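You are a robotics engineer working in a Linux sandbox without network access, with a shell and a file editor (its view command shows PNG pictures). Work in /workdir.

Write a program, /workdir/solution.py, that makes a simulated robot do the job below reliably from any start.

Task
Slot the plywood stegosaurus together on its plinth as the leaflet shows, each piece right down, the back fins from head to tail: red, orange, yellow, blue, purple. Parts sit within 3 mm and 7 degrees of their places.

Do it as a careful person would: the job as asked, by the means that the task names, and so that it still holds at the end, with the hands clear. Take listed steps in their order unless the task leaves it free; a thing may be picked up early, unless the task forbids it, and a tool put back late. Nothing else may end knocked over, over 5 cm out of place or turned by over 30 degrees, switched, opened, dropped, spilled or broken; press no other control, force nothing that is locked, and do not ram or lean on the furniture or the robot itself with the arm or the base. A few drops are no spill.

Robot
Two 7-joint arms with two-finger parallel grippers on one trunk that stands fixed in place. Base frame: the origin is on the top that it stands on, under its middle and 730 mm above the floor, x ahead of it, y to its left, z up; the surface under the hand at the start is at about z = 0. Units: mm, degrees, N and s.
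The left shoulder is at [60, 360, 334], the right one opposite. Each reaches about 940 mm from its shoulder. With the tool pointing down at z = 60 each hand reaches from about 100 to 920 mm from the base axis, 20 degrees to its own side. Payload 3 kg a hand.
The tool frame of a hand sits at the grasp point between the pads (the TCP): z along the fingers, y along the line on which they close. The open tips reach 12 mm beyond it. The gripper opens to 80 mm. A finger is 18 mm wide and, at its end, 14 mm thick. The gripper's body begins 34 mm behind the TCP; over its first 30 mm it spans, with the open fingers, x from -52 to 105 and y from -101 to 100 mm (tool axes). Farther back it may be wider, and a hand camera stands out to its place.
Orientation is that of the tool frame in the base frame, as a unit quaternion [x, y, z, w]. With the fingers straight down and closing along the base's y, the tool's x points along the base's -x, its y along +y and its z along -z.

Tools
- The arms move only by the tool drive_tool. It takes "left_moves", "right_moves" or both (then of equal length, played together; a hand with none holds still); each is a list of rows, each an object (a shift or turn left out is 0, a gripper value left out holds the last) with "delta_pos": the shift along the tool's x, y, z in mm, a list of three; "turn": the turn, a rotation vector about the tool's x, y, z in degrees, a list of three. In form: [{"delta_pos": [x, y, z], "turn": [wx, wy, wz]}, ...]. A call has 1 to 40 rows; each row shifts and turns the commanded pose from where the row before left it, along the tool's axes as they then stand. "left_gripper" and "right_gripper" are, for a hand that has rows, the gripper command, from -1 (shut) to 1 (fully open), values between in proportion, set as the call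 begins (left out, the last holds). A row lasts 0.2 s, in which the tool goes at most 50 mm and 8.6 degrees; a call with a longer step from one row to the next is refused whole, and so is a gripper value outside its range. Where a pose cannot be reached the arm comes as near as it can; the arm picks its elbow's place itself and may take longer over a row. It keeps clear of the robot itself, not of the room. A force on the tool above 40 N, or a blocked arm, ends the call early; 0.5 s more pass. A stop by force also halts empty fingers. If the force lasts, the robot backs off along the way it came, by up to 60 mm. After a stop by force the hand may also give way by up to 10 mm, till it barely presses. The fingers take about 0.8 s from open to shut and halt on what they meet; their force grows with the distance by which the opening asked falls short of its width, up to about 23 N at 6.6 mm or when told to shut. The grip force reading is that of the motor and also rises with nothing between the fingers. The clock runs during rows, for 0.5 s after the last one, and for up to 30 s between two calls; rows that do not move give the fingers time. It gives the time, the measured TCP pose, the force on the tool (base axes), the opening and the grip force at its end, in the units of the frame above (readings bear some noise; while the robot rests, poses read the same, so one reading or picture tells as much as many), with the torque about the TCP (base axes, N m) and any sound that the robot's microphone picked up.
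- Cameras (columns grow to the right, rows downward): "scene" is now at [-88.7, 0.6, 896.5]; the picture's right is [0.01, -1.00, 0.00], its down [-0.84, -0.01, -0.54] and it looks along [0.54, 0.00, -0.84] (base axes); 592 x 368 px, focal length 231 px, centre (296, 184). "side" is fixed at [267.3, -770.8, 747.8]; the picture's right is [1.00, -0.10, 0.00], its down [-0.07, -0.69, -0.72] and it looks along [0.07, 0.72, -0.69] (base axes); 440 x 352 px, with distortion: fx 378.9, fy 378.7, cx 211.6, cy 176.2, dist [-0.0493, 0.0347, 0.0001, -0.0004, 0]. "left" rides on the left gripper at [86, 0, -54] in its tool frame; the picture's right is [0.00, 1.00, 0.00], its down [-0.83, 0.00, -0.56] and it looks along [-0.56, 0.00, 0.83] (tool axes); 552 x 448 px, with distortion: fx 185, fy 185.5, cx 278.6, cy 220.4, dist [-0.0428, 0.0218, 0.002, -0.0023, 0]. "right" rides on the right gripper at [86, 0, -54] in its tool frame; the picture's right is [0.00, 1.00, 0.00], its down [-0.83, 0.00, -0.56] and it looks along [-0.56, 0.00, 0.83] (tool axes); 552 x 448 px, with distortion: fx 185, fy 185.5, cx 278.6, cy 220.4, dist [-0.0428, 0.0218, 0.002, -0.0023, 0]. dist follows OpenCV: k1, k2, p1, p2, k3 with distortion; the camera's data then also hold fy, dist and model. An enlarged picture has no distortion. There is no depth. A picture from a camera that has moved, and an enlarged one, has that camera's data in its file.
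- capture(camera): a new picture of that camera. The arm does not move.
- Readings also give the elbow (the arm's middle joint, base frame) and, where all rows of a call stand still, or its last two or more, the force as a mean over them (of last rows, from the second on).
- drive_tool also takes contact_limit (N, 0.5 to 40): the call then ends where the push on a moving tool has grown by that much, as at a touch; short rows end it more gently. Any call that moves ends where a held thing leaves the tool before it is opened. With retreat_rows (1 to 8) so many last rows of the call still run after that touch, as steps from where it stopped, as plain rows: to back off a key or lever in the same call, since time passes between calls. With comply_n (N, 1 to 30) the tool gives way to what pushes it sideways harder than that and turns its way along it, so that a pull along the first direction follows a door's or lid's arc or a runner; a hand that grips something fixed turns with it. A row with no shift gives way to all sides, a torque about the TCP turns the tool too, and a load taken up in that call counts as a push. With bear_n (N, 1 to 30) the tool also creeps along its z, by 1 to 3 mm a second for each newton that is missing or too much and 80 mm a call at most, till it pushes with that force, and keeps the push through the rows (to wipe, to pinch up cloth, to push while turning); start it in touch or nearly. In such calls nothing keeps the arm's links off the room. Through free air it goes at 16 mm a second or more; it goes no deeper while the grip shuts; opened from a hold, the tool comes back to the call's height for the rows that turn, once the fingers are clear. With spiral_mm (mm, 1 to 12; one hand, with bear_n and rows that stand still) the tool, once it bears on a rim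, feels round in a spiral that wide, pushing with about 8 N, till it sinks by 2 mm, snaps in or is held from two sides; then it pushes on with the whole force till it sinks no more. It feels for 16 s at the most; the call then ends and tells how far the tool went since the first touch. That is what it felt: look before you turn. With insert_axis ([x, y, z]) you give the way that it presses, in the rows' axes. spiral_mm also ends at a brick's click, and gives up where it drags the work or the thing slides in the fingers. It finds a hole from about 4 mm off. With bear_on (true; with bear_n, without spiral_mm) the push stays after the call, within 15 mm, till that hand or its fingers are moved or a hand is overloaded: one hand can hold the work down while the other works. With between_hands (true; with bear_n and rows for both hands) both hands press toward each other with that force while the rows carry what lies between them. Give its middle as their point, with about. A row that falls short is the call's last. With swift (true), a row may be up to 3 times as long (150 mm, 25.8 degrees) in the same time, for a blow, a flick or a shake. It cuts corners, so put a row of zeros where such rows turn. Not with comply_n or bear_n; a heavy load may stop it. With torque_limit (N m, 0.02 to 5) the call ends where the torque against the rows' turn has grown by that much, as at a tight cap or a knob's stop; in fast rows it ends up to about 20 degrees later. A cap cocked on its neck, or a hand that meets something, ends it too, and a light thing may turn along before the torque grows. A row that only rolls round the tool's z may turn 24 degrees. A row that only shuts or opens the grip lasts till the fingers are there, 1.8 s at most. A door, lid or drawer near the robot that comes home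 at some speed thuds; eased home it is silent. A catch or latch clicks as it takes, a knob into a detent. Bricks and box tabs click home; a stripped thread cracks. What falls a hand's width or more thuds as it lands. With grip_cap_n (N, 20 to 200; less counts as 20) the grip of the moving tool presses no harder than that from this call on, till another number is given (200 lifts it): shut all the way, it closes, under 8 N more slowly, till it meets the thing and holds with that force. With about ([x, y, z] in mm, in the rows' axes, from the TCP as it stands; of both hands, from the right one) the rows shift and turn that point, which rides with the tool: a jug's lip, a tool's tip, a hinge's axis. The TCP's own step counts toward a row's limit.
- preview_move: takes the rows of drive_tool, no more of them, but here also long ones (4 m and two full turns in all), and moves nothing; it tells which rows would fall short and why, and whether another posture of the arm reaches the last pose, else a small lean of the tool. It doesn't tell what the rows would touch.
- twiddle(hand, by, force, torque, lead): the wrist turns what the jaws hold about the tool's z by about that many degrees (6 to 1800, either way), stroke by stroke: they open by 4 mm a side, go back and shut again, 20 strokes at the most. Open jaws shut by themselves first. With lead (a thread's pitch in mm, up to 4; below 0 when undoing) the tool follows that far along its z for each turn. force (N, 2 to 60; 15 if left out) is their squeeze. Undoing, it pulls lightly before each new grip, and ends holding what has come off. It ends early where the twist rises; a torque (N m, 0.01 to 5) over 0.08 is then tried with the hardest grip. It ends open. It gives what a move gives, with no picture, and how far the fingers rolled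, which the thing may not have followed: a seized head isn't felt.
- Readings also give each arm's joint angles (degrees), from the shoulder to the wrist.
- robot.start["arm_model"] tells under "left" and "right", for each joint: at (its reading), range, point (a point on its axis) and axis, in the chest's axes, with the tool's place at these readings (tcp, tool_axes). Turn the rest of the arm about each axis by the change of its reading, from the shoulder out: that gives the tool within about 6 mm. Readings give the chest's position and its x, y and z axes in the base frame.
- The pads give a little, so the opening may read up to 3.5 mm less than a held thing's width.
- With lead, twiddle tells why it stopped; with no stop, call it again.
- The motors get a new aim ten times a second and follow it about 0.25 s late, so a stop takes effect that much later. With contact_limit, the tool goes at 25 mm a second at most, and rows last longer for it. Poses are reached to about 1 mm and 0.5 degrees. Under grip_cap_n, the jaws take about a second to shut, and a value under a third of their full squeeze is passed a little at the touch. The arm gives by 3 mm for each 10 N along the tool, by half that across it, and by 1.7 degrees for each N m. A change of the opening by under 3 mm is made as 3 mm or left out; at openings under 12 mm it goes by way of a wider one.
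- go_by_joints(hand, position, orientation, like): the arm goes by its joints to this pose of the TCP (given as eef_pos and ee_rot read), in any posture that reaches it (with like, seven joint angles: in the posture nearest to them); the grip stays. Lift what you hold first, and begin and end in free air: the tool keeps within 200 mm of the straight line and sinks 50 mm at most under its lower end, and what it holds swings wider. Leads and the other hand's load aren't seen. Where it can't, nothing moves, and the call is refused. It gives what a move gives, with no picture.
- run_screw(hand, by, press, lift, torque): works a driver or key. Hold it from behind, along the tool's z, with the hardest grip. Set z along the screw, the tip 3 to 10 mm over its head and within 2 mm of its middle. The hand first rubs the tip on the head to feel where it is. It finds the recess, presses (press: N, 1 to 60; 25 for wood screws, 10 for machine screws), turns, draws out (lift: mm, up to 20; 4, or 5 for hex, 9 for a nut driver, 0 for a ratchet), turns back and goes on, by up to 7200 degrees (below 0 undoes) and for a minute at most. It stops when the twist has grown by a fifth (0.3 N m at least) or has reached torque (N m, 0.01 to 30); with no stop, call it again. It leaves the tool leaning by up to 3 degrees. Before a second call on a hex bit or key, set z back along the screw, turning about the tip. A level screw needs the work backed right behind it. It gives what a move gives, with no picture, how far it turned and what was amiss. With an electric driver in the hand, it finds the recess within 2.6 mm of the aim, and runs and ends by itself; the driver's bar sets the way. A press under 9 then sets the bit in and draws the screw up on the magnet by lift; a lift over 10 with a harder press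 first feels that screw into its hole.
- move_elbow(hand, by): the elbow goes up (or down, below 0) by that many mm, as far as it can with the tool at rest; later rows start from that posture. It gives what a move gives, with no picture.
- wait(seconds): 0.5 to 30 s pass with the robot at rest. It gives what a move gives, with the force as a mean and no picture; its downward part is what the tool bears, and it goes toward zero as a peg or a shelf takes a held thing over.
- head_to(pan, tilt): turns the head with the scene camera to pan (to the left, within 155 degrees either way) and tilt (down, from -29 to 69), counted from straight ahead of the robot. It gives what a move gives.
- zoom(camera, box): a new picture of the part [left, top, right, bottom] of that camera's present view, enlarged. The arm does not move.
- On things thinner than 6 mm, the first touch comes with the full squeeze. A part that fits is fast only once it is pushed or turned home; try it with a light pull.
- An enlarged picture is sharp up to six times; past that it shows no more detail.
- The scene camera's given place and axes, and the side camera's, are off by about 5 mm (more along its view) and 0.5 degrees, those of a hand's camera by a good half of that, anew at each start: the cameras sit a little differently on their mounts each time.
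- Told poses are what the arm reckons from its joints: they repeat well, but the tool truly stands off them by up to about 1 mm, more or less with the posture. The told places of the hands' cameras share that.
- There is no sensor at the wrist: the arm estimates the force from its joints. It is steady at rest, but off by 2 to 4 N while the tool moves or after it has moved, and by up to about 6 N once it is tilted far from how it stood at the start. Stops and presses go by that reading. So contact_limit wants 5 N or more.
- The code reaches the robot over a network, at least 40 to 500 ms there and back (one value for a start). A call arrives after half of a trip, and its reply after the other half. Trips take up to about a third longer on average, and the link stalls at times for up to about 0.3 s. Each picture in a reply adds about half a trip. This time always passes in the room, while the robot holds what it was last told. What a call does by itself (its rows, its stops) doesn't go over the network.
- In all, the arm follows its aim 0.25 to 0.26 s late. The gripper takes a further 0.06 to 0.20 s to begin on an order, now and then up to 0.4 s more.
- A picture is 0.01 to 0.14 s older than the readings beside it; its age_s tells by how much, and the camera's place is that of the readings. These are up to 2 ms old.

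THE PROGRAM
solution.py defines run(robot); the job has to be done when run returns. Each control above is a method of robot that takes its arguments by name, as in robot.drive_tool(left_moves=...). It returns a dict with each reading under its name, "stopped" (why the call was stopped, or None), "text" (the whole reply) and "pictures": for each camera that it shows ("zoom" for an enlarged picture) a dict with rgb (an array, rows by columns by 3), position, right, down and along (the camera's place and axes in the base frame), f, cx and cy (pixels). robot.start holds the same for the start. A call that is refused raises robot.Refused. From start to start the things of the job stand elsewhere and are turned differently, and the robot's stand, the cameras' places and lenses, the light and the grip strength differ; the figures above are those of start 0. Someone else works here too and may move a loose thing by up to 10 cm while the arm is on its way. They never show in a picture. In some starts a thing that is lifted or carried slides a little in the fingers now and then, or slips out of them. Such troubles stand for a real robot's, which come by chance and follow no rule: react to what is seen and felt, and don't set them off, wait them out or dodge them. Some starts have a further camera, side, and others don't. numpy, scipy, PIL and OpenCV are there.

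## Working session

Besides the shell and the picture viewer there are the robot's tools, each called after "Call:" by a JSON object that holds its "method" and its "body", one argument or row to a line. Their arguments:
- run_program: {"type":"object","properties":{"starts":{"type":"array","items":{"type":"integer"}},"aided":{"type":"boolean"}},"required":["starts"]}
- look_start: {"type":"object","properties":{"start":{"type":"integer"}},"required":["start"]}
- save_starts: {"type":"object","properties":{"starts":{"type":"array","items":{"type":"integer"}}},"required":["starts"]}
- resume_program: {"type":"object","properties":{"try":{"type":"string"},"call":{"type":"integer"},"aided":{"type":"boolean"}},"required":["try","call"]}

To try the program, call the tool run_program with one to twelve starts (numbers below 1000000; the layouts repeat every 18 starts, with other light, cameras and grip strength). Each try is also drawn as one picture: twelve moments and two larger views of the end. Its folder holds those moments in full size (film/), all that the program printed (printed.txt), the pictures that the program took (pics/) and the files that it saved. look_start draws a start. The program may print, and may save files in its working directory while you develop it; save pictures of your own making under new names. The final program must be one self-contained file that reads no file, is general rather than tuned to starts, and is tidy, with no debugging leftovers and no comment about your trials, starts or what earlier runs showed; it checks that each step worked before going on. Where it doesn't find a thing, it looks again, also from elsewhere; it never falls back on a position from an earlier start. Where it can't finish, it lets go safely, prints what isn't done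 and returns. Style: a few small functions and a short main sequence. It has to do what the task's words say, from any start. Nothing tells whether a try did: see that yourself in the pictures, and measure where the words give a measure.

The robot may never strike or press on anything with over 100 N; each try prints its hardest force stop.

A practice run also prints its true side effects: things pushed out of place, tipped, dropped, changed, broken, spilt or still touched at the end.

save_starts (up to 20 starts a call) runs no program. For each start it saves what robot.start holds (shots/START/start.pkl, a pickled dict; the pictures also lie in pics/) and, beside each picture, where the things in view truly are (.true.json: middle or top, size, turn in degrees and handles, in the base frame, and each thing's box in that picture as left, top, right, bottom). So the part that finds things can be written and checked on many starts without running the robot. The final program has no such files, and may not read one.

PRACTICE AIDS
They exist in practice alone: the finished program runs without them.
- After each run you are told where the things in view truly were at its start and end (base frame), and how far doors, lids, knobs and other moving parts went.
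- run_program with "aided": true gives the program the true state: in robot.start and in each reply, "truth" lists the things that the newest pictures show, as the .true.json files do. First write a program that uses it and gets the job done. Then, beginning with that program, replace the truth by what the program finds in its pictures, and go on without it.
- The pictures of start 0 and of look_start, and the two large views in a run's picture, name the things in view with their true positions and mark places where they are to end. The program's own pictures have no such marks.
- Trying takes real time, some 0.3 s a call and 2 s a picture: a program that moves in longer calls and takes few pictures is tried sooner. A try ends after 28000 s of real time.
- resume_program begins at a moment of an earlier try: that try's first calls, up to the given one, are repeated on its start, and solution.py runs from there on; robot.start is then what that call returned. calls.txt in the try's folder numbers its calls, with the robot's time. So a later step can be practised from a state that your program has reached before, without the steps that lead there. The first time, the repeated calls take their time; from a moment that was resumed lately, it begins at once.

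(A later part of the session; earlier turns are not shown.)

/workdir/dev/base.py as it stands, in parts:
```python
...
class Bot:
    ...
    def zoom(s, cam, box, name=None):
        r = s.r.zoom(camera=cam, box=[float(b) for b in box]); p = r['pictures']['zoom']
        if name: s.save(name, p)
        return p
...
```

```bash
cd /workdir; sed -n 1,330p dev/p4_work.py
```

```text
# ---------------------------------------------------------------- grasps

class Grasp(NamedTuple):
    """The tool in a piece's frame, the width between its pads, and how much the grasp is disliked."""
    tool: np.ndarray
    width: int
    dislike: float

    @property
    def opening(self):
        return min(80, self.width + 11)


PLY = 9


def by_faces(x, z, lean, dislike):
    """Grasps of both faces at x, z, from all round; best is the lean toward +x, with the camera on top."""
    return [Grasp(shift(x, 0, z) @ turn(y=180 + lean + more) @ turn(z=90 - 90 * side), PLY,
                  dislike + min(abs(more) / 10, 8) + 1.5 * (side * (x + lean + more) < 0))
            for more in range(-180, 180, 15) for side in (1, -1)]


def by_edges(x, z, angle, width, dislike):
    """Pinches across the outline at x, z, for a piece that lies on a face; the tips stop short of that face."""
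    across = shift(x, 0, z) @ turn(y=-angle) @ turn(x=-90) @ turn(z=-90)
    return [Grasp(across @ turn(y=face) @ shift(z=0.7 - 13.1 * np.cos(np.radians(abs(tilt) - 43.5))) @ turn(y=tilt)
                  @ turn(z=side), round(width), dislike + abs(tilt) / 8)
            for face in (0, 180) for tilt in (0, 20, -20, 35, -35) for side in (0, 180)]


@cache
def grasps(name):
    """All ways to hold a piece at which the hand keeps off it, the best first."""
    if name == 'body':
        faces = [(0, 63, 0, 0), (21, 64, 15, 4), (-21, 64, -15, 4), (63, 50, 30, 8), (-63, 50, -30, 8), (0, 24, 180, 6)]
        edges = [(84, 34, 90, 64, 4), (-84, 34, 90, 64, 4), (-142, 22, 100, 24, 8), (122, 32, 90, 29, 9)]
    elif 'legs' in name:
        faces = [(0, 72, 0, 0), (9, 73, 25, 0.5), (12, 72, 45, 1.5), (16, 72, 60, 3), (26, 56, 75, 5), (28, 22, 120, 7)]
        edges = [(28.5, 22, 0, 23, 2), (28.5, 10, 0, 23, 3)]
    else:
        k = FIN_SCALES[name]
        faces = [(20, min(44, 14 + 38 * k), 30, 0), (18, 40, 0, 1), (22, 45, 55, 2), (23 * k, 14 + 24 * k, 75, 4),
                 (0, 22, 0, 6), (12, 9, 135, 7)]
        edges = [(0, 5, 0, 39, 2), (24.5 * k, 14 + 28.5 * k, 138, 30 * k, 4)]
    every = [g for face in faces for g in by_faces(*face)] + [g for edge in edges for g in by_edges(*edge)]
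    return sorted((g for g in every if clearance(hand_skin(g.opening), g.tool, [(SOLIDS[name], np.eye(4))], -np.inf) > 3),
                  key=lambda grasp: grasp.dislike)


def both_ways(name, pose):
    return [pose] if name == 'body' else [pose, pose @ turn(z=180)]


def can_share(first, second, margin=4):
    """Whether a second hand can come in along its fingers while the first holds the piece, both in its frame."""
    way = line(second.tool, second.tool @ shift(z=-70))
    return clearance(hand_skin(second.opening), way, hand_parts(first.tool, first.opening), -np.inf).min() > margin


def meetings(first, second, side):
    """Poses of a piece at which two hands with these grasps come at it from above and from their own sides."""
    a, b = -first.tool[:3, 2], -second.tool[:3, 2]
    level = np.eye(4)
    level[:3, :3] = Rotation.align_vectors([(0, side, 0), (0, 0, 1)], [a - b, a + b + 0.01], [np.inf, 1])[0].as_matrix()
    return [shift(x, 0, 300) @ turn(z=yaw) @ turn(y=roll) @ level @ shift(*-first.tool[:3, 3])
            for x, roll, yaw in product((330, 400), (0, 35, -35, 70, -70), (0, 25, -25))]


def box_round(pose, solid, margin):
    return put(pose, solid.corners).reshape(-1, 1, 3) + margin * np.array(list(product((-1, 1), repeat=3)))


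def balls_of(solid, pose):
    points = put(pose, solid.patches[::max(1, len(solid.patches) // 24), 0] * (1, 0, 1))
    return np.c_[points, np.full(len(points), 14)]


def grips(arm, grasp):
    return abs(arm.gap - grasp.width) < (3.5 if grasp.width == PLY else 8)


def sag(name, pose, grasp):
    """How much the piece's weight tends to turn it between the pads."""
    solid, tool = SOLIDS[name], pose @ grasp.tool
    return abs(np.cross(put(pose, solid.middle) - tool[:3, 3], tool[:3, 1])[2]) * solid.radius ** 2 / 1e5


def sits(name, pose, seat):
    middle = shift(*SOLIDS[name].middle)
    log('  sits', name, min((np.concatenate(offset(way @ middle, pose @ middle)) for way in both_ways(name, seat)), key=norm))  #D
    return any(near(way @ middle, pose @ middle, 3, 5) for way in both_ways(name, seat))


# ---------------------------------------------------------------- the work

AREA = np.array([(70, -720), (560, 640)])
SWEEP = np.array([(300, -420), (320, -160), (320, 100), (300, 360), (180, -100), (180, 150), (440, -300), (440, 0),
                  (250, -620)])
UPRIGHT = (10, 10, 0.7, 1.5, 1.5, 10)
IN_HAND = (10, 0.5, 10, 0.5, 10, 0.5)
SLIDES = np.array([shift(x, 0, z) @ turn(y=a) for a in range(-60, 61, 4) for x, z in product(range(-39, 40, 3), repeat=2)])
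SWINGS = np.array([shift(z=5) @ turn(y=a) @ shift(z=-5) for a in range(-120, 121, 4)])
DOWN = turn(y=180)
RELEASE = 16


class Builder:
    def __init__(self, robot):
        self.robot = robot
        self.arms = [Arm(robot, hand) for hand in ('left', 'right')]
        self.cameras = {arm: Camera(robot, arm.hand, arm) for arm in self.arms}
        self.scene = Camera(robot, 'scene')
        self.plinth, self.seated, self.loose, self.racks = None, [], {}, {}
        self.arm, self.held, self.grasp = self.arms[0], None, None
        self.last_place, self.spoilt = None, []

    # -- what is where

    def model(self, but=None):
        """The plinth and what is seated on it."""
        places = {'plinth': (PLINTH, np.eye(4)), **{name: (SOLIDS[name], SEATS[name]) for name in self.seated}}
        return [(solid, self.plinth @ place) for name, (solid, place) in places.items()
                if name != but and self.plinth is not None]

    def strewn(self, but=None):
        """The loose pieces and their racks."""
        return [(SOLIDS[name], pose) for name, pose in self.loose.items() if name != but] + list(self.racks.values())

    def things(self, but=None):
        return self.model(but) + self.strewn(but)

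    def load(self):
        return SOLIDS[self.held], self.arm.pose @ inv(self.grasp.tool)

    def above(self, tool, name=None, grasp=None):
        """The tool's pose raised till the hand, and a piece in that grasp, are well over all things."""
        points = np.r_[hand_skin(80), put(inv(grasp.tool), SOLIDS[name].skin(5))] if grasp else hand_skin(80)
        ceiling = max([115] + [put(pose, solid.corners)[..., 2].max() for solid, pose in self.things()])
        return raised(tool, max(0, ceiling + 30 - put(tool, points)[:, 2].min()))

    # -- getting about

    def other(self, arm):
        return self.arms[arm is self.arms[0]]

    def planner(self, arm, beside=None):
        """Plans for an arm while the other one is in the posture beside, else at rest."""
        other = self.other(arm)
        loads = {self.arm: balls_of(SOLIDS[self.held], inv(self.grasp.tool))[::2]} if self.held else {}
        return Planner(arm, loads.get(arm, ()),
                       other.balls((other.rest if beside is None else beside)[None], loads.get(other, ()))[0],
                       np.concatenate([MAST[:1]] + [balls_of(*thing) for thing in self.things() if thing[0].half < 10]))

    def travel(self, arm, poses, meeting=False):
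        """Takes the tool to the first pose, in a posture from which it can follow the others; tells whether it could."""
        planner = self.planner(arm, self.other(arm).posture)
        postures, costs = planner.postures(poses, meeting)
        for _ in range(4):
            if not len(costs):
                break
            goal = postures[np.argmin(costs + 0.6 * abs(postures - arm.posture).sum(1))]
            log('travel', arm.hand, poses[0][:3, 3], 'cost', costs.min(), np.degrees(goal).round())  #D
            if planner.go(goal) and arm.reaches(poses):
                arm.move(poses[0])
                return True
            others = abs(postures - goal).max(1) > 0.35
            postures, costs = postures[others], costs[others]
        return False

    def rise(self, arm):
        goal = self.above(arm.aim, self.held, self.grasp if arm is self.arm else None)
        if not near(arm.aim, goal, 1, 1) and not arm.slide(goal, speed=20):
            arm.slide(goal, speed=5, contact_limit=10)

    def park(self, arm):
        spot = shift(330, arm.side * 620, 340) @ DOWN
        if not near(arm.pose, spot, 10, 10):
            self.rise(arm)
            arm.grip(80)
            if self.travel(arm, [spot]):
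                arm.rest = arm.posture

    def use(self, arm):
        self.park(self.other(arm))
        self.arm = arm

    def start(self):
        self.robot.head_to(pan=0, tilt=62)
        self.scene.look()
        for arm in self.arms:
            arm.slide(raised(arm.aim, max(0, 370 - arm.aim[2, 3])), gap=80)
        for arm in self.arms:
            self.park(arm)
            self.cameras[arm].calibrate()
            log('calibrated', arm.hand, six(inv(self.cameras[arm].told) @ self.cameras[arm].mount))  #D

    # -- finding things

    def look(self, points=None, blockers=()):
        return self.cameras[self.arm].look(points, blockers)

    def look_round(self, spot, count, reach):
        """Views of the top within reach of a spot, taken by a hand from up to four places."""
        places = [(60, 70), (-70, -60), (60, -70), (-70, 60)][:count]
        tours = [(arm, [self.above(shift(spot[0] + x + 1.6 * lean, spot[1] + y, 200) @ turn(y=180 + lean)) for x, y in places])
                 for arm in self.arms for lean in (20, 0, 40, -20)]
        box = np.array(list(product((-reach, reach), (-reach, reach), (0, 120)))) + (*spot[:2], 0)
        for arm, poses in sorted(tours, key=lambda t: self.planner(t[0]).cost(t[1]) + 2 * (t[0] is not self.arm))[:4]:
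            self.use(arm)
            if self.travel(arm, poses):
                return [self.look(box, self.model()) for pose in poses if arm.slide(pose)]
        return []

    def standing(self, view, solid, area):
        """The poses at which the view shows such a piece standing in a rack."""
        poses = placings(view, solid, shift(z=RACK_FLOOR), *area, range(0, 360 if solid is BODY else 180, 6))
        taken, found = [pose for other, pose in self.model() if other is solid], []
        for _ in range(2 if solid is LEG else 1):
            for other in taken + found:
                poses = poses[norm(poses[:, :2, 3] - other[:2, 3], axis=1) > 30]
            fits = search(view, solid, poses, UPRIGHT, RACK_TOP + 1)[:1]
            if solid is BODY:
                fits += [fit([view], solid, pose @ turn(z=180), UPRIGHT, 10, RACK_TOP + 1) for pose, _ in fits]
            pose, support = max(fits, key=lambda result: result[1], default=(None, 0))
            if support > 0.72 and all(norm(pose[:2, 3] - other[:2, 3]) > 30 for other in taken + found):
                log('  seen', solid.colour, six(pose), support)  #D
                found.append(pose)
        return found

    def take_stock(self, view, area):
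        """Notes the plinth and the pieces that stand in their racks within the area."""
        if self.plinth is None:
            poses = placings(view, PLINTH, np.eye(4), *area, range(-180, 0, 6))
            for pose, support in search(view, PLINTH, poses, (10, 10, 1, 0.3, 0.3, 5), 2)[:1]:
                log('  plinth', six(pose), support)  #D
                self.plinth = pose if support > 0.52 else None
        for solid in RACKS:
            names = [name for name in SOLIDS if SOLIDS[name] is solid and name not in self.seated]
            for pose in self.standing(view, solid, area)[:len(names)] if names else ():
                name = min(names, key=lambda n: norm(self.loose[n][:3, 3] - pose[:3, 3]) if n in self.loose else 28)
                names.remove(name)
                self.loose[name] = pose
                self.racks[name] = RACKS[solid], shift(*pose[:2, 3]) @ turn(z=yaw_of(pose))

    def scan(self, spot, count, reach):
        views = self.look_round(spot, count, reach)
        for view in views:
            self.take_stock(view, (spot[:2] + np.array([[-reach], [reach]])).clip(*AREA))
        return views

    def survey(self):
        """Looks over the top from the head, then at each rack from close by, then wherever else something may be."""
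        def missing():
            return self.plinth is None or len(self.loose) < len(SOLIDS)

        for middle in (0, 330, -330):
            if missing():
                self.take_stock(self.scene.look([(x, middle + y, 40) for x in AREA[:, 0] for y in (-310, 310)]), AREA)
        for group in (FIN_SCALES, ['body'], ['front legs', 'hind legs']):
            if places := [self.loose[name][:2, 3] for name in group if name in self.loose]:
                self.scan(np.mean(places, 0), 1, 190)
        for spot in SWEEP:
            if missing():
                self.scan(spot, 1, 240)
        if self.plinth is None:
            raise Trouble('the plinth is not to be seen')
        for view in self.look_round(self.plinth[:2, 3], 1, 140):
            self.plinth, support = fit([view], PLINTH, self.plinth, (20, 20, 2, 0.3, 0.3, 3), 20, 2)
            log('  plinth', six(self.plinth), support)  #D

    def find(self, name):
        """Looks for a piece that was moved or dropped, first round the place where it last was."""
        solid = SOLIDS[name]
        for spot in ([] if self.last_place is None else [self.last_place[:2]]) + list(SWEEP):
            views = self.scan(spot, 2, 240)
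            for view in views:
                view.account_for(self.strewn())
                keep(view, [])  #D
            hints = sorted((hint for view in views for hint in stains(view, solid, spot)), key=lambda hint: -hint[0])
            log('  hints', [(round(float(a), 2), b[:2].round()) for a, b in hints])  #D
            for _, place in hints[:3]:
                if name not in self.loose and name not in self.seated:
                    self.study(name, place)
            if name in self.loose or name in self.seated:
                return
        raise Lost('it is nowhere to be seen')

    def study(self, name, place):
        """Measures a piece that lies or leans near a place."""
        solid = SOLIDS[name]
        views = self.look_round(place, 4, solid.radius + 40)
        for view in views:
            view.account_for(self.strewn())
        pose, support = tumble(views, solid, place) if len(views) > 1 else (None, 0)
        if pose is not None: log('  TUMBLE', six(pose), put(pose, solid.middle), support); [keep(v, [(solid, pose)], True) for v in views]  #D
        if support > 0.65 and sits(name, pose, self.seat_in(views, name, 3)):
            self.seated.append(name)
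        elif support > 0.65:
            self.loose[name] = pose

    def seat_in(self, views, name, reach):
        """Where the piece has to go, as the views show the part that takes it."""
        solid, place = (BODY, SEATS['body']) if name in FIN_SCALES else (PLINTH, np.eye(4))
        pose, support = fit([view.without(solid) for view in views], solid, self.plinth @ place,
                            (reach, reach, 2, 0.5, 0.5, 2), reach, 2)
        log('  seat', six(pose @ inv(place)), support)  #D
        return (pose @ inv(place) if support > 0.5 else self.plinth) @ SEATS[name]

    def verify(self, name, seat, views):
        """Counts a piece as seated only if the views show it so."""
        solid = SOLIDS[name]
        pose, support = fit([view.without(solid) for view in views], solid, seat, (3,) * 6, 3)
        log('  seated', name, support)  #D
        if support < 0.6 or not sits(name, pose, seat):
            [keep(view.without(solid), [(solid, pose)], True) for view in views]  #D
            log('  AMISS', name)  #D
            self.seated.remove(name)

    def inspect(self):
        """Looks whether the body and its fins all still sit right."""
        views = self.look_round(self.plinth[:2, 3], 4, 150)
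        seats = {name: self.seat_in(views, name, 3) for name in ('body', *FIN_SCALES)}
        for name, seat in seats.items():
            self.verify(name, seat, views)

    # -- choosing how

    def fits_seat(self, name, grasp, margin):
```

```bash
cd /workdir; sed -n 331,660p dev/p4_work.py
```

```text
        """The piece's seats, either way round, at which a hand with this grasp keeps off the other things."""
        return [seat for seat in both_ways(name, self.plinth @ SEATS[name]) if grasp.width == PLY and clearance(
            hand_skin(RELEASE), line(seat @ grasp.tool, raised(seat @ grasp.tool, 90)), self.things(but=name)).min() > margin]

    def seatings(self, name, arm, grasp, margin=1.5):
        """Those that the arm reaches, as (cost, seat, the tool's way down), the best first."""
        ways = [(seat, line(self.above(seat @ grasp.tool, name, grasp), seat @ grasp.tool, 4))
                for seat in self.fits_seat(name, grasp, margin)]
        return sorted(((self.planner(arm).cost(way), seat, way) for seat, way in ways), key=lambda seating: seating[0])

    def onward(self, name, arm, grasp):
        """The cost of getting a piece from this grasp to its seat, if need be by way of the other hand."""
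        cost = min((seating[0] for seating in self.seatings(name, arm, grasp)), default=np.inf)
        finals = (final._replace(tool=way @ final.tool) for final in grasps(name)[:12] if self.fits_seat(name, final, 1.5)
                  for way in both_ways(name, np.eye(4)))
        return cost if cost < 25 else 25 if any(can_share(grasp, final) for final in finals) else 50

    def way_in(self, name, pose, grasp):
        """The tool's poses high over a piece, before it and at it, if the hand can come down or in along its fingers."""
        goal, hand, others = pose @ grasp.tool, hand_skin(grasp.opening), self.things(but=name)
        load = put(inv(grasp.tool), SOLIDS[name].skin(5))
        if clearance(hand, goal, others) < 1.5 or any(near(goal, other, 8, 12) for other in self.spoilt):
            return None
        for before in (raised(goal, 45), goal @ shift(z=-60))[grasp.width != PLY:]:
            top = self.above(before, name, grasp)
            out = line(raised(goal, 16), raised(before, 16)) + line(raised(before, 16), top)
            if (clearance(hand, line(before, goal) + line(top, before), self.things()).min() > 1.5
                    and clearance(hand, out, others).min() > 1 and clearance(load, out, others).min() > -2):
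                return top, before, goal

    def options(self, name):
        """The arms, grasps and ways in that take a loose piece, the best first."""
        options = []
        for grasp, pose in product(grasps(name), both_ways(name, self.loose[name])):
            costs = sorted(option[0] for option in options)
            if len(costs) > 2 and costs[1] < grasp.dislike + (25 if len(costs) > 30 else 2):
                break
            if way := self.way_in(name, pose, grasp):
                for arm in self.arms:
                    cost = self.planner(arm).cost([*line(*way[:2], 3), way[2]]) + grasp.dislike + (arm is not self.arm)
                    if cost < np.inf:
                        options.append((cost + self.onward(name, arm, grasp), arm, pose, grasp, way))
        options.sort(key=lambda option: option[0])
        log('options', name, len(options), [(round(float(o[0]), 1), o[1].hand[0], o[3].width) for o in options[:6]])  #D
        return [option[1:] for option in options[:6]]

    # -- picking

    def measure(self, name, pose, reach):
        """The loose piece's pose as the hand now sees it; it is forgotten if it is no longer there."""
        view = self.look(box_round(pose, SOLIDS[name], 10), self.things(but=name))
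        seen, support = fit([view], SOLIDS[name], pose, (reach, reach, 1, 1, 1, 1.5), reach + 1)
        log('  measure', six(seen), support, np.concatenate(offset(pose, seen)))  #D
        if support < 0.6 or not near(pose, seen, 8, 6):
            keep(view, [(SOLIDS[name], seen)], True)  #D
            del self.loose[name]
            raise Trouble('it is not where it was seen')
        self.loose[name] = seen
        return seen

    def pick(self, name):
        self.last_place = self.loose[name][:3, 3]
        for arm, pose, grasp, (top, before, goal) in self.options(name):
            self.use(arm)
            if self.travel(arm, [top, before, goal]):
                break
        else:
            del self.loose[name]
            raise Trouble('no hand gets at it')
        log('  chose', arm.hand, six(pose), six(grasp.tool), grasp.width, (before - goal)[:3, 3])  #D
        lead, steps = inv(goal) @ before, line(top, before)
        free = np.cumprod(clearance(hand_skin(80), steps, self.things()) > 10).sum()
        pose = self.measure(name, pose, 4)
        arm.move(shift(*(steps[max(free - 1, 0)] - goal)[:3, 3]) @ pose @ grasp.tool, speed=5, contact_limit=10)
        pose = self.measure(name, pose, 2)
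        self.spoilt.append(pose @ grasp.tool)
        self.close_in(arm, pose @ grasp.tool, lead, grasp)
        self.spoilt.pop()
        self.held, self.grasp = name, grasp._replace(tool=inv(self.loose.pop(name)) @ arm.pose)
        arm.slide(raised(arm.aim, 16), speed=4)
        if not arm.slide(out := raised(pose @ grasp.tool @ lead, 16), speed=12):
            arm.slide(out, speed=5, contact_limit=10)
        self.rise(arm)
        self.check_hold()

    @staticmethod
    def close_in(arm, goal, lead, grasp):
        """Brings the open fingers round the piece and shuts them; draws back if that fails."""
        arm.grip(grasp.opening)
        arm.move(goal @ lead, speed=8, contact_limit=10)
        arm.steer(goal @ lead, 0.6, 0.5)
        if arm.slide(goal, speed=5, contact_limit=10):
            if grasp.width != PLY:
                arm.slide(goal @ shift(z=7), speed=1, contact_limit=6)
            arm.grip(0)
        log('  gripped', arm.gap, grasp.width, arm.force, np.concatenate(offset(goal, arm.pose)))  #D
        if not grips(arm, grasp):
            arm.grip(grasp.opening)
            arm.slide(goal @ lead, speed=8)
            raise Trouble('the fingers missed it')

    def check_grip(self):
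        if not grips(self.arm, self.grasp):
            raise Trouble('it slipped out of the fingers')

    def check_hold(self):
        """Measures how the piece sits in the fingers."""
        self.check_grip()
        (solid, pose), hold = self.load(), inv(self.grasp.tool)
        view = self.look(box_round(pose, solid, 20) if self.grasp.width == PLY or solid is not BODY else None)
        tool = self.arm.pose

        def best(fits):
            return max(fits, key=lambda result: agreement(view, solid, result[0]))

        if self.grasp.width == PLY:
            poses = tool @ SLIDES @ hold
            poses = poses[solid.distance((inv(poses) @ tool)[:, :3, 3]) < 7]
            pose, _ = best([fit([view], solid, tool @ hold, IN_HAND, 2), *search(view, solid, poses, IN_HAND, rate=band)])
            pose, support = best(fit([view], solid, pose @ shift(x, 0, z), IN_HAND, 2)
                                 for x, z in ((0, 0), (1.5, 0), (-1.5, 0), (0, 1.5), (0, -1.5)))
        else:
            pose, support = best([fit([view], solid, tool @ hold, (3,) * 6, 3),
                                  *search(view, solid, tool @ SWINGS @ hold, (3,) * 6)])
        slid = not near(self.grasp.tool, inv(pose) @ tool, 2.5, 2.5)  #D
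        log('  SLID' if slid else '  hold', np.concatenate(offset(self.grasp.tool, inv(pose) @ tool)), support, agreement(view, solid, pose), self.arm.gap)  #D
        if slid or support < .8: keep(view, [(solid, pose)], True)  #D
        if support > 0.4:
            self.grasp = self.grasp._replace(tool=inv(pose) @ tool)

    # -- passing a piece to the other hand

    def passes(self, name, taker):
        """The grasps in which the other hand can take the piece over, and where, the best first."""
        giver, first, seconds = self.arm, self.grasp, []
        for grasp, way in product(grasps(name), both_ways(name, np.eye(4))):
            second = grasp._replace(tool=way @ grasp.tool)
            if len(seconds) < 12 and can_share(first, second):
                seconds.append((second.dislike + self.onward(name, taker, second), second))
        options = []
        for onward, second in sorted(seconds, key=lambda option: option[0])[:4]:
            for pose in meetings(first, second, giver.side):
                pose = self.above(pose @ first.tool, name, first) @ inv(first.tool)
                postures, costs = self.planner(giver).postures([pose @ first.tool @ shift(z=z) for z in (0, -80)])
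                if costs.min(initial=np.inf) < 15:
                    way = [pose @ second.tool @ shift(z=z) for z in (-120, 0)]
                    cost = self.planner(taker, postures[costs.argmin()]).cost(way, meeting=True)
                    options.append((onward + costs.min() + cost + sag(name, pose, first), pose, second))
            if any(option[0] < onward + 3 for option in options):
                break
        options.sort(key=lambda option: option[0])
        log('PASSES', name, [round(float(o[0]), 1) for o in sorted(seconds, key=lambda o: o[0])[:5]], [round(float(o[0]), 1) for o in options[:6]])  #D
        return [option[1:] for option in options[:4] if option[0] < np.inf]

    def hand_over(self, name):
        giver, taker, solid = self.arm, self.other(self.arm), SOLIDS[name]
        for pose, grasp in self.passes(name, taker):
            self.park(taker)
            if self.travel(giver, [pose @ self.grasp.tool @ shift(z=z) for z in (0, -80)]):
                self.check_hold()
                pose = self.load()[1]
                if can_share(self.grasp, grasp, 1) and self.travel(
                        taker, [pose @ grasp.tool @ shift(z=z) for z in (-120, -60)], meeting=True):
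                    break
        else:
            raise Trouble('the hands cannot meet')
        log('  meet', six(pose), six(grasp.tool), grasp.width)  #D
        try:
            for back, reach in ((120, 6), (60, 2)):
                taker.move(pose @ grasp.tool @ shift(z=-back), gap=80 if back > 100 else grasp.opening + 10)
                view = self.cameras[taker].look(box_round(pose, solid, 12), hand_parts(giver.pose, giver.gap + 1))
                seen, support = fit([view], solid, pose, (reach / 2,) * 3 + (reach,) * 3, reach)
                log('  taker sees', np.concatenate(offset(pose, seen)), support); keep(view, [(solid, seen)], True)  #D
                pose = seen if support > 0.4 else pose
            self.close_in(taker, pose @ grasp.tool, shift(z=-50), grasp)
        except Trouble:
            taker.slide(pose @ grasp.tool @ shift(z=-120))
            raise
        giver.grip(self.grasp.opening)
        self.arm, self.grasp = taker, grasp._replace(tool=inv(pose) @ taker.pose)
        giver.slide(giver.aim @ shift(z=-80), speed=10)
        taker.slide(taker.aim @ shift(z=-60), speed=10)
        self.park(giver)
        self.check_hold()

    # -- placing

    def carry(self, name):
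        """Brings the piece over its seat, by way of the other hand if the grasp does not suit; gives that seat."""
        for _ in range(4):
            self.rise(self.arm)
            for _, seat, way in self.seatings(name, self.arm, self.grasp, -0.5):
                if self.travel(self.arm, way):
                    return seat
            self.hand_over(name)
        raise Trouble('no hand can bring it to its seat')

    def sight(self, name, flip, reach):
        """The tool's pose that seats the piece, from fresh looks at the piece and at its seat."""
        self.check_hold()
        if not self.fits_seat(name, self.grasp, -1):
            raise Trouble('it has slid too far in the fingers')
        base = BODY if name in FIN_SCALES else PLINTH
        place = self.plinth @ (SEATS['body'] if base is BODY else np.eye(4))
        view = self.look(box_round(place, base, reach), self.things() + [self.load()])
        return self.seat_in([view], name, reach) @ flip @ self.grasp.tool

    def sink(self, name, goal, depth):
        """Lowers the piece into its slot, working it to and fro if it sticks; tells whether it got right down."""
        arm = self.arm
        arm.steer(raised(goal, depth + 2), 0.35, 0.3)
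        arm.slide(raised(arm.aim, -depth - 6), speed=1, contact_limit=5)
        log('  down', arm.pose[2, 3] - goal[2, 3], arm.force)  #D
        self.check_grip()
        if arm.pose[2, 3] - goal[2, 3] >= 3.5:
            pressed = raised(arm.aim, -2)
            for aside in (0, 1.6, -1.6, 0):
                arm.slide(shift(*(aside * self.plinth[:3, 1 if name in FIN_SCALES else 0])) @ pressed, speed=0.4)
            arm.slide(raised(arm.aim, goal[2, 3] - 4 - arm.aim[2, 3]), speed=1, contact_limit=6)
            log('  DOWN2', arm.pose[2, 3] - goal[2, 3], arm.force)  #D
            self.check_grip()
        return arm.pose[2, 3] - goal[2, 3] < 3.5

    def place(self, name):
        flip = inv(self.plinth @ SEATS[name]) @ self.carry(name)
        arm, depth = self.arm, 30 if name in FIN_SCALES else 40 if name == 'body' else 15
        goal = self.sight(name, flip, 5)
        for aside in (0, 0, 0.4, -0.4, 0.8, -0.8, 1.2, -1.2):
            arm.move(raised(goal, depth + 8), speed=5, contact_limit=10)
            goal = self.sight(name, flip, 2)
            if self.sink(name, goal @ shift(y=aside), depth):
                break
            arm.move(raised(arm.aim, goal[2, 3] + depth + 4 - arm.aim[2, 3]), speed=4)
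        else:
            raise Trouble('it does not go into its slot')
        seat = goal @ inv(self.grasp.tool)
        self.seated.append(name)
        self.let_go()
        views = [self.look(box_round(seat, SOLIDS[name], 10), self.model())
                 for aside in (0, 60) if arm.slide(arm.aim @ shift(y=aside))]
        self.verify(name, seat, views)

    def let_go(self):
        self.arm.grip(max(RELEASE, self.grasp.width + 7))
        self.last_place = self.arm.pose[:3, 3].copy()
        self.held = self.grasp = None
        self.arm.slide(raised(self.arm.aim, 30), speed=6)
        self.rise(self.arm)
        self.arm.grip(80)

    def set_down(self):
        """Lays the piece that is held on the freest part of the top."""
        taken = np.concatenate([put(pose, solid.skin(9)) for solid, pose in self.things()] + [arm.base[:, :3] for arm in self.arms])
        spots = sorted(product(range(200, 420, 30), range(-480, 320, 30)), key=lambda s: -norm(taken[:, :2] - s, axis=1).min())
        for spot in spots[:10]:
            low = shift(*spot, 30) @ DOWN
            if self.travel(self.arm, [self.above(low, self.held, self.grasp), low]):
                break
        log('SET DOWN', self.arm.pose[:3, 3])  #D
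        self.arm.slide(raised(self.arm.aim, -self.arm.aim[2, 3]), speed=5, contact_limit=7)
        self.let_go()

    # -- the steps, with what to do when one fails

    def fit_in(self, name):
        """Gets one piece seated, starting over from wherever it is when a step fails."""
        self.spoilt, self.last_place, stuck = [], None, False
        for _ in range(12):
            try:
                if not self.held and name not in self.loose:
                    self.find(name)
                if name in self.loose:
                    self.pick(name)
                if self.held:
                    self.place(name)
            except Trouble as trouble:
                log('TROUBLE', name, trouble, self.arm.pose[:3, 3], self.arm.gap)  #D
                self.draw_back(set_down=stuck)
                stuck = bool(self.held)
            if name in self.seated:
                return
        raise Lost(f'the {name} piece would not go on')

    def draw_back(self, set_down):
        """Gets both hands clear after a failed step."""
        self.arm.note(self.robot.wait(seconds=0.5))
        if self.held and not grips(self.arm, self.grasp):
            print('LOST', self.held, self.arm.pose[:3, 3].round())  #D
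            self.let_go()
        self.rise(self.arm)
        self.park(self.other(self.arm))
        if not self.held:
            self.arm.grip(80)
        elif set_down:
            self.set_down()


def run(robot):
    builder = Builder(robot)
    try:
        builder.start()
        builder.survey()
        for _ in range(3):
            if len(builder.seated) < len(SOLIDS):
                for name in SOLIDS:
                    if name not in builder.seated:
                        builder.fit_in(name)
                builder.inspect()
    except (Trouble, Lost) as trouble:
        print('Giving up:', trouble)
        builder.draw_back(set_down=True)
    builder.park(builder.arm)
    left = [name for name in SOLIDS if name not in builder.seated]
    print('Not seated: ' + ', '.join(left) if left else 'The stegosaurus is built.')
```

```bash
cd /workdir; cat dev/t_cal.py; cat dev/lib.py; ls runs/023_start24 runs/023_start24/pics | head -40; grep calibrated runs/023_*/log.txt
```

```text
exec(open('/workdir/dev/lib.py').read())
import json,glob
from PIL import Image
def pic(f):
    d=json.load(open(f[:-4]+'.json')); d['rgb']=np.array(Image.open(f).convert('RGB')); return d
MOUNT=shift(86,0,-54); MOUNT[:3,:3]=np.array([(0,1,0),(-.8271,0,-.5621),(-.5621,0,.8271)]).T
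def cases():
    for d in sorted(glob.glob('runs/02[23]_*')+glob.glob('runs/018_*')+glob.glob('runs/021_*')):
        zs=sorted(glob.glob(d+'/pics/*_zoom.png'))[1:3]
        for h,z in zip(('left','right'),zs):
            P=pic(z); W=white_of(pic(f'{d}/pics/000_{h}.png'))
            if abs(abs(P['position'][1])-620)>10: continue
            yield d[5:],h,P,W
if __name__=='__main__':
    ims=[]
    for d,h,P,W in cases():
        v=View(P,W,MOUNT); pads,s=fit([v],PADS,np.eye(4),(3,3,3,.3,.05,.3),reach=6)
        m=six(inv(MOUNT)@inv(pads)@MOUNT)
        print(d,h,round(s,2),m,W)
        if (d,h) in [('023_start24','left'),('023_start28','left'),('023_start21','right'),('023_start22','left'),('023_start18','left'),('023_start29','left')]:
            im=draw(v,[(PADS,pads)],1.5); ims.append(im[::-1,::-1].copy())
    mont(ims,2)
import sys,time,pickle,os
for _f in ('p1_geometry','p2_vision','p3_arm'): exec(open(f'/workdir/dev/{_f}.py').read())
def log(*a): pass
np.set_printoptions(suppress=True,linewidth=190,precision=2)
def draw(view,items,sc=1.5,flip=False,gamma=.8):
    im=np.clip(170*np.clip(view.image,0,9)**gamma,0,255).astype(np.uint8)[:448,:,::-1]
    im=cv2.resize(im,None,fx=sc,fy=sc,interpolation=cv2.INTER_CUBIC)
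    for it in items:
        solid,pose=it[:2]; e=Edges(view,solid,pose,.5,*it[2:])
        if not len(e.weights): continue
        for q,w,m,k in zip(view.project(put(pose,e.points)),e.weights/(e.lengths+1e-9),e.misses(pose),e.scale):
            c=(255,255,255) if w>.1 and abs(m)<.8+.25*k else (255,0,255)
            cv2.circle(im,(int((q[0]+.5)*sc),int((q[1]+.5)*sc)),1,c,-1)
    return im[::-1,::-1].copy() if flip else im
def mont(ims,cols,out='/workdir/pics/m.png',sc=1):
    H=max(i.shape[0] for i in ims); W=max(i.shape[1] for i in ims); rows=(len(ims)+cols-1)//cols
    M=np.zeros((rows*H,cols*W,3),np.uint8)
    for k,i in enumerate(ims): M[k//cols*H:k//cols*H+i.shape[0],k%cols*W:k%cols*W+i.shape[1]]=i
    cv2.imwrite(out,cv2.resize(M,None,fx=sc,fy=sc,interpolation=cv2.INTER_AREA))
def six(p): return np.r_[p[:3,3],Rotation.from_matrix(p[:3,:3]).as_euler('xyz',degrees=True)]
ALL={**SOLIDS,'plinth':PLINTH,'finger':FINGER,'palm':PALM,'tip':TIP,**{f'hand{i}':h for i,h in enumerate(HAND)},**{f'rack{i}':h for i,h in enumerate(RACKS.values())}}
def loadk(f):
    d=pickle.load(open(f,'rb')); return View(d['picture'],d['white'],d['pose'],[(ALL[n],p) for n,p in d['blockers']]),[(ALL[i[0]],*i[1:]) for i in d['items']]
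runs/023_start24:
calls.txt
film
film.png
k001.jpg
k001.pkl
k002.jpg
k003.jpg
k004.jpg
k004.pkl
k005.jpg
k006.jpg
k007.jpg
k007.pkl
k008.jpg
k009.jpg
k010.jpg
k010.pkl
k011.jpg
k012.jpg
k013.jpg
k013.pkl
k014.jpg
k015.jpg
k016.jpg
k016.pkl
k017.jpg
k018.jpg
k019.jpg
k019.pkl
k020.jpg
k021.jpg
k022.jpg
k022.pkl
k023.jpg
k024.jpg
k025.jpg
k025.pkl
k026.jpg
k027.jpg
runs/023_start18/log.txt:calibrated left [ 0.75 -2.39  0.81  0.01  0.03  0.19]
runs/023_start18/log.txt:calibrated right [ 1.18  0.03 -0.03  0.    0.01  0.17]
runs/023_start19/log.txt:calibrated left [-2.08 -2.64 -0.02  0.01  0.03 -0.31]
runs/023_start19/log.txt:calibrated right [-0.76  0.84  3.61  0.    0.05 -0.12]
runs/023_start20/log.txt:calibrated left [ 2.27  0.78 -4.37 -0.    0.3  -0.02]
runs/023_start20/log.txt:calibrated right [ 0.13  1.28 -1.3   0.   -0.12  0.14]
runs/023_start21/log.txt:calibrated left [ 0.52 -2.78  2.9   0.   -0.3   0.48]
runs/023_start21/log.txt:calibrated right [ 1.73  1.14 -9.01 -0.01 -0.1  -0.11]
runs/023_start22/log.txt:calibrated left [-0.05 -1.53 -6.74 -0.    0.2  -0.03]
runs/023_start22/log.txt:calibrated right [ 1.28 -1.67 -3.45  0.01  0.   -0.07]
runs/023_start23/log.txt:calibrated left [-0.03  0.82  2.32  0.01  0.11 -0.07]
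runs/023_start23/log.txt:calibrated right [-1.9  -3.4  -5.31  0.01 -0.06  0.2 ]
runs/023_start24/log.txt:calibrated left [0. 0. 0. 0. 0. 0.]
runs/023_start24/log.txt:calibrated right [ 0.45  1.01  2.62  0.01 -0.3   0.05]
runs/023_start25/log.txt:calibrated left [ 2.62 -1.41  1.18  0.01 -0.2  -0.11]
runs/023_start25/log.txt:calibrated right [ 0.77  0.91  1.49  0.   -0.08 -0.09]
runs/023_start26/log.txt:calibrated left [-3.52 -1.59 -3.65  0.    0.08 -0.16]
runs/023_start26/log.txt:calibrated right [-1.94 -0.47  1.13  0.01 -0.16  0.07]
runs/023_start27/log.txt:calibrated left [-2.33  0.97 -0.01  0.    0.17  0.15]
runs/023_start27/log.txt:calibrated right [ 2.07 -1.31 -4.16  0.   -0.08 -0.09]
runs/023_start28/log.txt:calibrated left [-1.46 -0.51  7.02  0.02 -0.64 -0.95]
runs/023_start28/log.txt:calibrated right [ 1.39  2.76 -0.9  -0.    0.12 -0.22]
runs/023_start29/log.txt:calibrated left [-2.77 -5.71 -1.12  0.01  0.13  0.01]
runs/023_start29/log.txt:calibrated right [ 0.56 -1.89  3.25  0.01 -0.22 -0.04]
```

```bash
cd /workdir; sed -n 436,456p runs/023_start29/calls.txt | cut -c1-200; grep -n -A22 'options yellow' runs/023_start29/log.txt | cut -c1-200 | head -70
```

```text
436 644.1 s zoom
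437 647.0 s drive_tool
438 648.3 s wait
439 648.5 s zoom
440 650.4 s wait
441 650.6 s zoom
442 651.9 s drive_tool
443 652.8 s drive_tool
444 653.7 s drive_tool
445 654.7 s drive_tool
446 655.6 s drive_tool
447 660.3 s drive_tool
448 662.1 s drive_tool
449 663.6 s drive_tool
450 666.0 s drive_tool
451 667.5 s drive_tool
452 669.0 s drive_tool
453 670.7 s drive_tool
454 671.7 s drive_tool
455 672.9 s wait
456 673.1 s zoom
153:options yellow 7 [(3.0, 'r', 9), (3.0, 'r', 9), (5.6, 'l', 9), (7.0, 'r', 9), (8.1, 'l', 9), (12.6, 'r', 9)]
154-travel left [330. 620. 340.] cost 0.0 [-42. -31.  -2. 148.  -1.  63. -43.]
155-travel right [ 232.53 -315.29  264.04] cost 0.6 [ 142.   45. -131.  158.   19.  102.  -22.]
156-  chose right [ 212.74 -317.32   12.45   -0.09   -0.14    5.66] [ 20.   0.  44. 180. -45. 180.] 9 [ 0.  0. 45.]
157-  measure [ 211.9  -316.76   13.      0.06    0.24    6.13] 0.94 [-0.77  0.63  0.56  0.15  0.38  0.47]
158-  measure [ 212.21 -317.44   13.02   -0.11    0.26    6.09] 0.99 [ 0.23 -0.71  0.01 -0.16  0.02 -0.04]
159-  gripped 8.7 9 [-1.7  0.7  1.4] [-0.97 -1.59  0.9  -0.06 -0.14  0.06]
160-  SLID [-0.12  1.55  2.32  0.06  4.94  0.02] 1.0 106.67 9.1
161-      (k16)
162-travel right [307.61  -1.18 261.  ] cost 0.0 [101.  18. -64. 120.  40.  99.  21.]
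163-  hold [-0.05  0.04  0.12 -0.02  0.01 -0.13] 1.0 111.22 9.1
164-  seat [288.68  -0.93   1.11  -0.23  -0.1  -89.81] 0.99
165-  hold [-0.31 -0.    0.57  0.02 -0.48  0.02] 0.99 109.54 9.1
166-  seat [288.73  -0.86   1.02  -0.3   -0.11 -89.83] 0.99
167-  down 15.25 [-0.8  1.1  2.4]
168-  DOWN2 15.25 [-1.9  0.7  1. ]
169-  hold [ 0.35 -0.01 -0.62 -0.02  0.31  0.02] 1.0 109.13 9.1
170-  seat [288.32  -0.52   1.06  -0.23  -0.11 -89.97] 1.0
171-  down 14.52 [-2.3 -0.2  1.5]
172-  DOWN2 14.12 [-1.7  0.4  1.7]
173-  hold [-0.    0.03 -0.01 -0.01 -0.22 -0.1 ] 0.96 108.42 9.1
174-  seat [288.28  -0.73   1.07  -0.24  -0.13 -89.96] 0.99
175-  down 14.41 [-1.6  0.3  1.7]
```

```bash
cd /workdir; for d in runs/023_*; do echo "$(basename $d): $(grep -E '  down|DOWN2|  seated' $d/log.txt | awk '{ if ($1=="seated") printf "[%s] ", $2; else if ($1=="down") printf "%.0f ", $2; else printf "w%.0f ", $2 }' | cut -c1-330)"; done
```

```text
023_start18: 14 w12 14 w0 [front] 15 w0 [hind] 1 [body] -0 [red] 0 [orange] 0 [yellow] 0 [blue] 1 [purple] [body] [red] [orange] [yellow] [blue] [purple] 
023_start19: 14 w14 1 [front] 1 [hind] 1 [body] -1 [red] -0 [orange] 0 [yellow] 0 [blue] -0 [purple] [body] [red] [orange] [yellow] [blue] [purple] 
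023_start20: 13 w1 [front] 1 [hind] 1 [body] -1 [red] 0 [orange] 0 [yellow] 0 [blue] 1 [purple] [body] [red] [orange] [yellow] [blue] [purple] 
023_start21: 0 [front] 15 w15 15 w15 14 w12 1 [hind] 1 [body] -1 [red] -0 [orange] 0 [yellow] -1 [blue] -1 [purple] [body] [red] [orange] [yellow] [blue] [purple] 
023_start22: 15 w13 16 w15 1 [front] 15 w1 [hind] 1 [body] -1 [red] -0 [orange] 0 [yellow] 0 [blue] -0 [purple] [body] [red] [orange] [yellow] [blue] [purple] 
023_start23: 14 w1 [front] 14 w1 [hind] 1 [body] -0 [red] 0 [orange] 1 [yellow] -0 [blue] -1 [purple] [body] [red] [orange] [yellow] [blue] [purple] 
023_start24: 1 [front] 
023_start25: 0 [front] 0 [hind] 1 [body] -1 [red] -0 [orange] 0 [yellow] 0 [blue] 15 w13 -0 [purple] [body] [red] [orange] [yellow] [blue] [purple] 
023_start26: 14 w0 [front] 1 [hind] 1 [body] 0 [red] 0 [orange] 1 [yellow] 1 [blue] -0 [purple] [body] [red] [orange] [yellow] [blue] [purple] 
023_start27: 15 w1 [front] 1 [hind] 1 [body] 0 [red] -0 [orange] 0 [yellow] 1 [blue] -1 [purple] [body] [red] [orange] [yellow] [blue] [purple] 
023_start28: 12 w12 13 w12 12 w13 13 w12 13 w13 13 w13 13 w13 13 w12 13 w13 13 w13 13 w13 13 w13 13 w13 13 w13 13 w13 13 w13 14 w14 14 w14 14 w14 14 w14 14 w14 14 w14 14 w14 14 w14 15 w14 14 w14 14 w14 14 w14 14 w14 14 w14 14 w14 14 w14 15 w1 [front] 12 w12 12 w12 12 w12 15 w14 12 w12 12 w12 12 w12 12 w12 12 w12 12 w12 14 w0 [hind] 40 w39 38
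023_start29: 15 w0 [front] 0 [hind] 1 [body] -0 [red] 0 [orange] 15 w15 15 w14 14 w14 14 w14 14 w14 14 w14 14 w14 15 w14 15 w14 15 w14 1 [yellow] 0 [blue] -0 [purple] [body] [red] [orange] [yellow] [blue] [purple] 
```

```bash
cd /workdir; cp solution.py dev/solution_023.py; cat > solution.py <<'EOF'
import numpy as np
from scipy.spatial.transform import Rotation
def run(robot):
    s=robot.start
    h='right' if abs(s['right_eef_pos'][1])<500 else 'left'
    print(h,s[h+'_eef_pos'],s[h+'_wrist_force'],s['clock'],s['stopped'])
    R=Rotation.from_quat(s[h+'_ee_rot']).as_matrix()
    r=robot.drive_tool(**{h+'_moves':[{}]*3},bear_n=8,spiral_mm=3,insert_axis=(-R[2]).tolist())
    print(r['text'][:900])
    print(r[h+'_eef_pos'],r[h+'_wrist_force'],r['clock'],r['stopped'],r[h+'_finger_gap'])
    r=robot.wait(seconds=1)
    print(r[h+'_eef_pos'],r[h+'_wrist_force'],r['clock'],r['stopped'],r[h+'_finger_gap'])
    robot.zoom(camera=h,box=[130,60,430,400])
EOF
grep -n -B3 -A12 'options hind' runs/023_start21/log.txt | cut -c1-160 | head -5; sed -n 280,296p runs/023_start21/calls.txt
```

```text
61-  down 0.31 [ 0.8 -0.5  0.4]
62-  seated front legs 1.0
63-  sits front legs [ 0.2   0.02  0.5  -0.09  0.05  0.03]
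64:options hind legs 29 [(4.2, 'l', 9), (5.0, 'l', 9), (7.7, 'l', 9), (13.1, 'r', 9), (13.6, 'r', 9), (14.1, 'l', 9)]
65-travel left [153.34 149.49 218.84] cost 0.57 [-25. -43.  61. 162.  54. 108.   6.]
280 371.7 s wait
281 371.9 s zoom
282 373.0 s drive_tool
283 373.8 s drive_tool
284 374.5 s drive_tool
285 375.3 s drive_tool
286 376.0 s drive_tool
287 377.6 s drive_tool
288 379.2 s drive_tool
289 380.8 s drive_tool
290 382.9 s drive_tool
291 384.3 s drive_tool
292 385.5 s drive_tool
293 386.5 s drive_tool
294 387.2 s drive_tool
295 388.3 s wait
296 388.4 s zoom
```

Call:
{"method": "resume_program", "body": {
  "try": "023_start29",
  "call": 446
}}

```text
start 29: the program ran to its end; ended at 677 s after 3 calls; force stops 0; side effects: stego yellow is still touched; picture: runs/024_start29/film.png
truly, at the start (base frame, mm): leg piece middle [186.0, 231.0, 62.0], turned 7.0 degrees; leg piece middle [192.0, 175.0, 62.0], turned 7.0 degrees; stegosaurus body middle [431.0, 53.0, 57.0], turned -92.0 degrees; red back fin middle [208.0, -274.0, 38.0], turned 6.0 degrees; orange back fin middle [223.0, -405.0, 42.0], turned 6.0 degrees; yellow back fin middle [213.0, -317.0, 46.0], turned 6.0 degrees; blue back fin middle [203.0, -230.0, 44.0], turned 6.0 degrees; purple back fin middle [218.0, -361.0, 40.0], turned 6.0 degrees; stegosaurus leaflet middle [596.0, 297.0, 133.0], turned -94.0 degrees; body rack middle [431.0, 55.0, 12.0], turned -2.0 degrees; fin rack middle [213.0, -317.0, 12.0], turned -84.0 degrees
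truly, at the end (base frame, mm): leg piece middle [289.0, -50.0, 66.0], turned 0.0 degrees; leg piece middle [289.0, 50.0, 66.0], turned 0.0 degrees; stegosaurus body middle [289.0, -3.0, 120.0], turned -90.0 degrees; red back fin middle [288.0, 84.0, 136.0], turned 0.0 degrees; orange back fin middle [287.0, 41.0, 159.0], turned 0.0 degrees; yellow back fin middle [285.0, 0.0, 184.0], turned -1.0 degrees; blue back fin middle [204.0, -231.0, 44.0], turned 6.0 degrees; purple back fin middle [216.0, -363.0, 40.0], turned 6.0 degrees; slate plinth middle [290.0, 0.0, 15.0], turned -90.0 degrees; body rack middle [431.0, 55.0, 12.0], turned -2.0 degrees; leg rack middle [189.0, 204.0, 12.0], turned -83.0 degrees; fin rack middle [213.0, -319.0, 12.0], turned -84.0 degrees; stegosaurus leaflet middle [596.0, 297.0, 133.0], turned -94.0 degrees
right [308.3, -0.6, 208.8] [-1.5, -0.6, 0.3] 655.6 None
clock: 674.5
left_eef_pos: [330.0, 619.9, 340.2]
left_ee_rot: [-0.001, 1.0, 0.0, 0.001]
left_wrist_force: [-0.2, 0.6, 0.0]
left_mean force: [-0.25, 0.59, -0.08]
left_ft_torque: [-0.28, -0.17, -0.02]
left_finger_gap: 80.2
left_gripper_force: 0.0
left_joint angles: [-40.4, -31.3, -3.2, 148.1, -1.8, 63.1, -42.2]
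left_elbow: [-14.1, 303.2, 646.9]
right_eef_pos: [305.5, -0.2, 191.7]
right_ee_rot: [0.006, 0.907, 0.002, -0.421]
right_wrist_force: [1.2, 0.3, 8.7]
right_mean force: [-1.01, 0.51, 7.97]
right_ft_torque: [0.11, -0.3, 0.1]
right_finger_gap: 9.1
right_gripper_force: 35.4
right_joint angles: [94.4, 25.2, -55.8, 122.1, 45.1, 94.4, 15.6]
right_elbow: [113.9, -179.1, 599.9]
right joints allow a turn about the tool's z of: [120.0, -230.0]
the right tool went since the first touch: [-2.4, -0.6, 0.2]
chest position: [0.2, -0.1, 334.0]
chest axes: [[1.0, 0.0, 0.0001], [0.0, 1.0, 0.0], [-0.000
[305.5, -0.2, 191.7] [1.2, 0.3, 8.7] 674.5 None 9.1
[305.3, -0.2, 191.6] [0.9, 0.3, 8.7] 676.2 None 9.1
```

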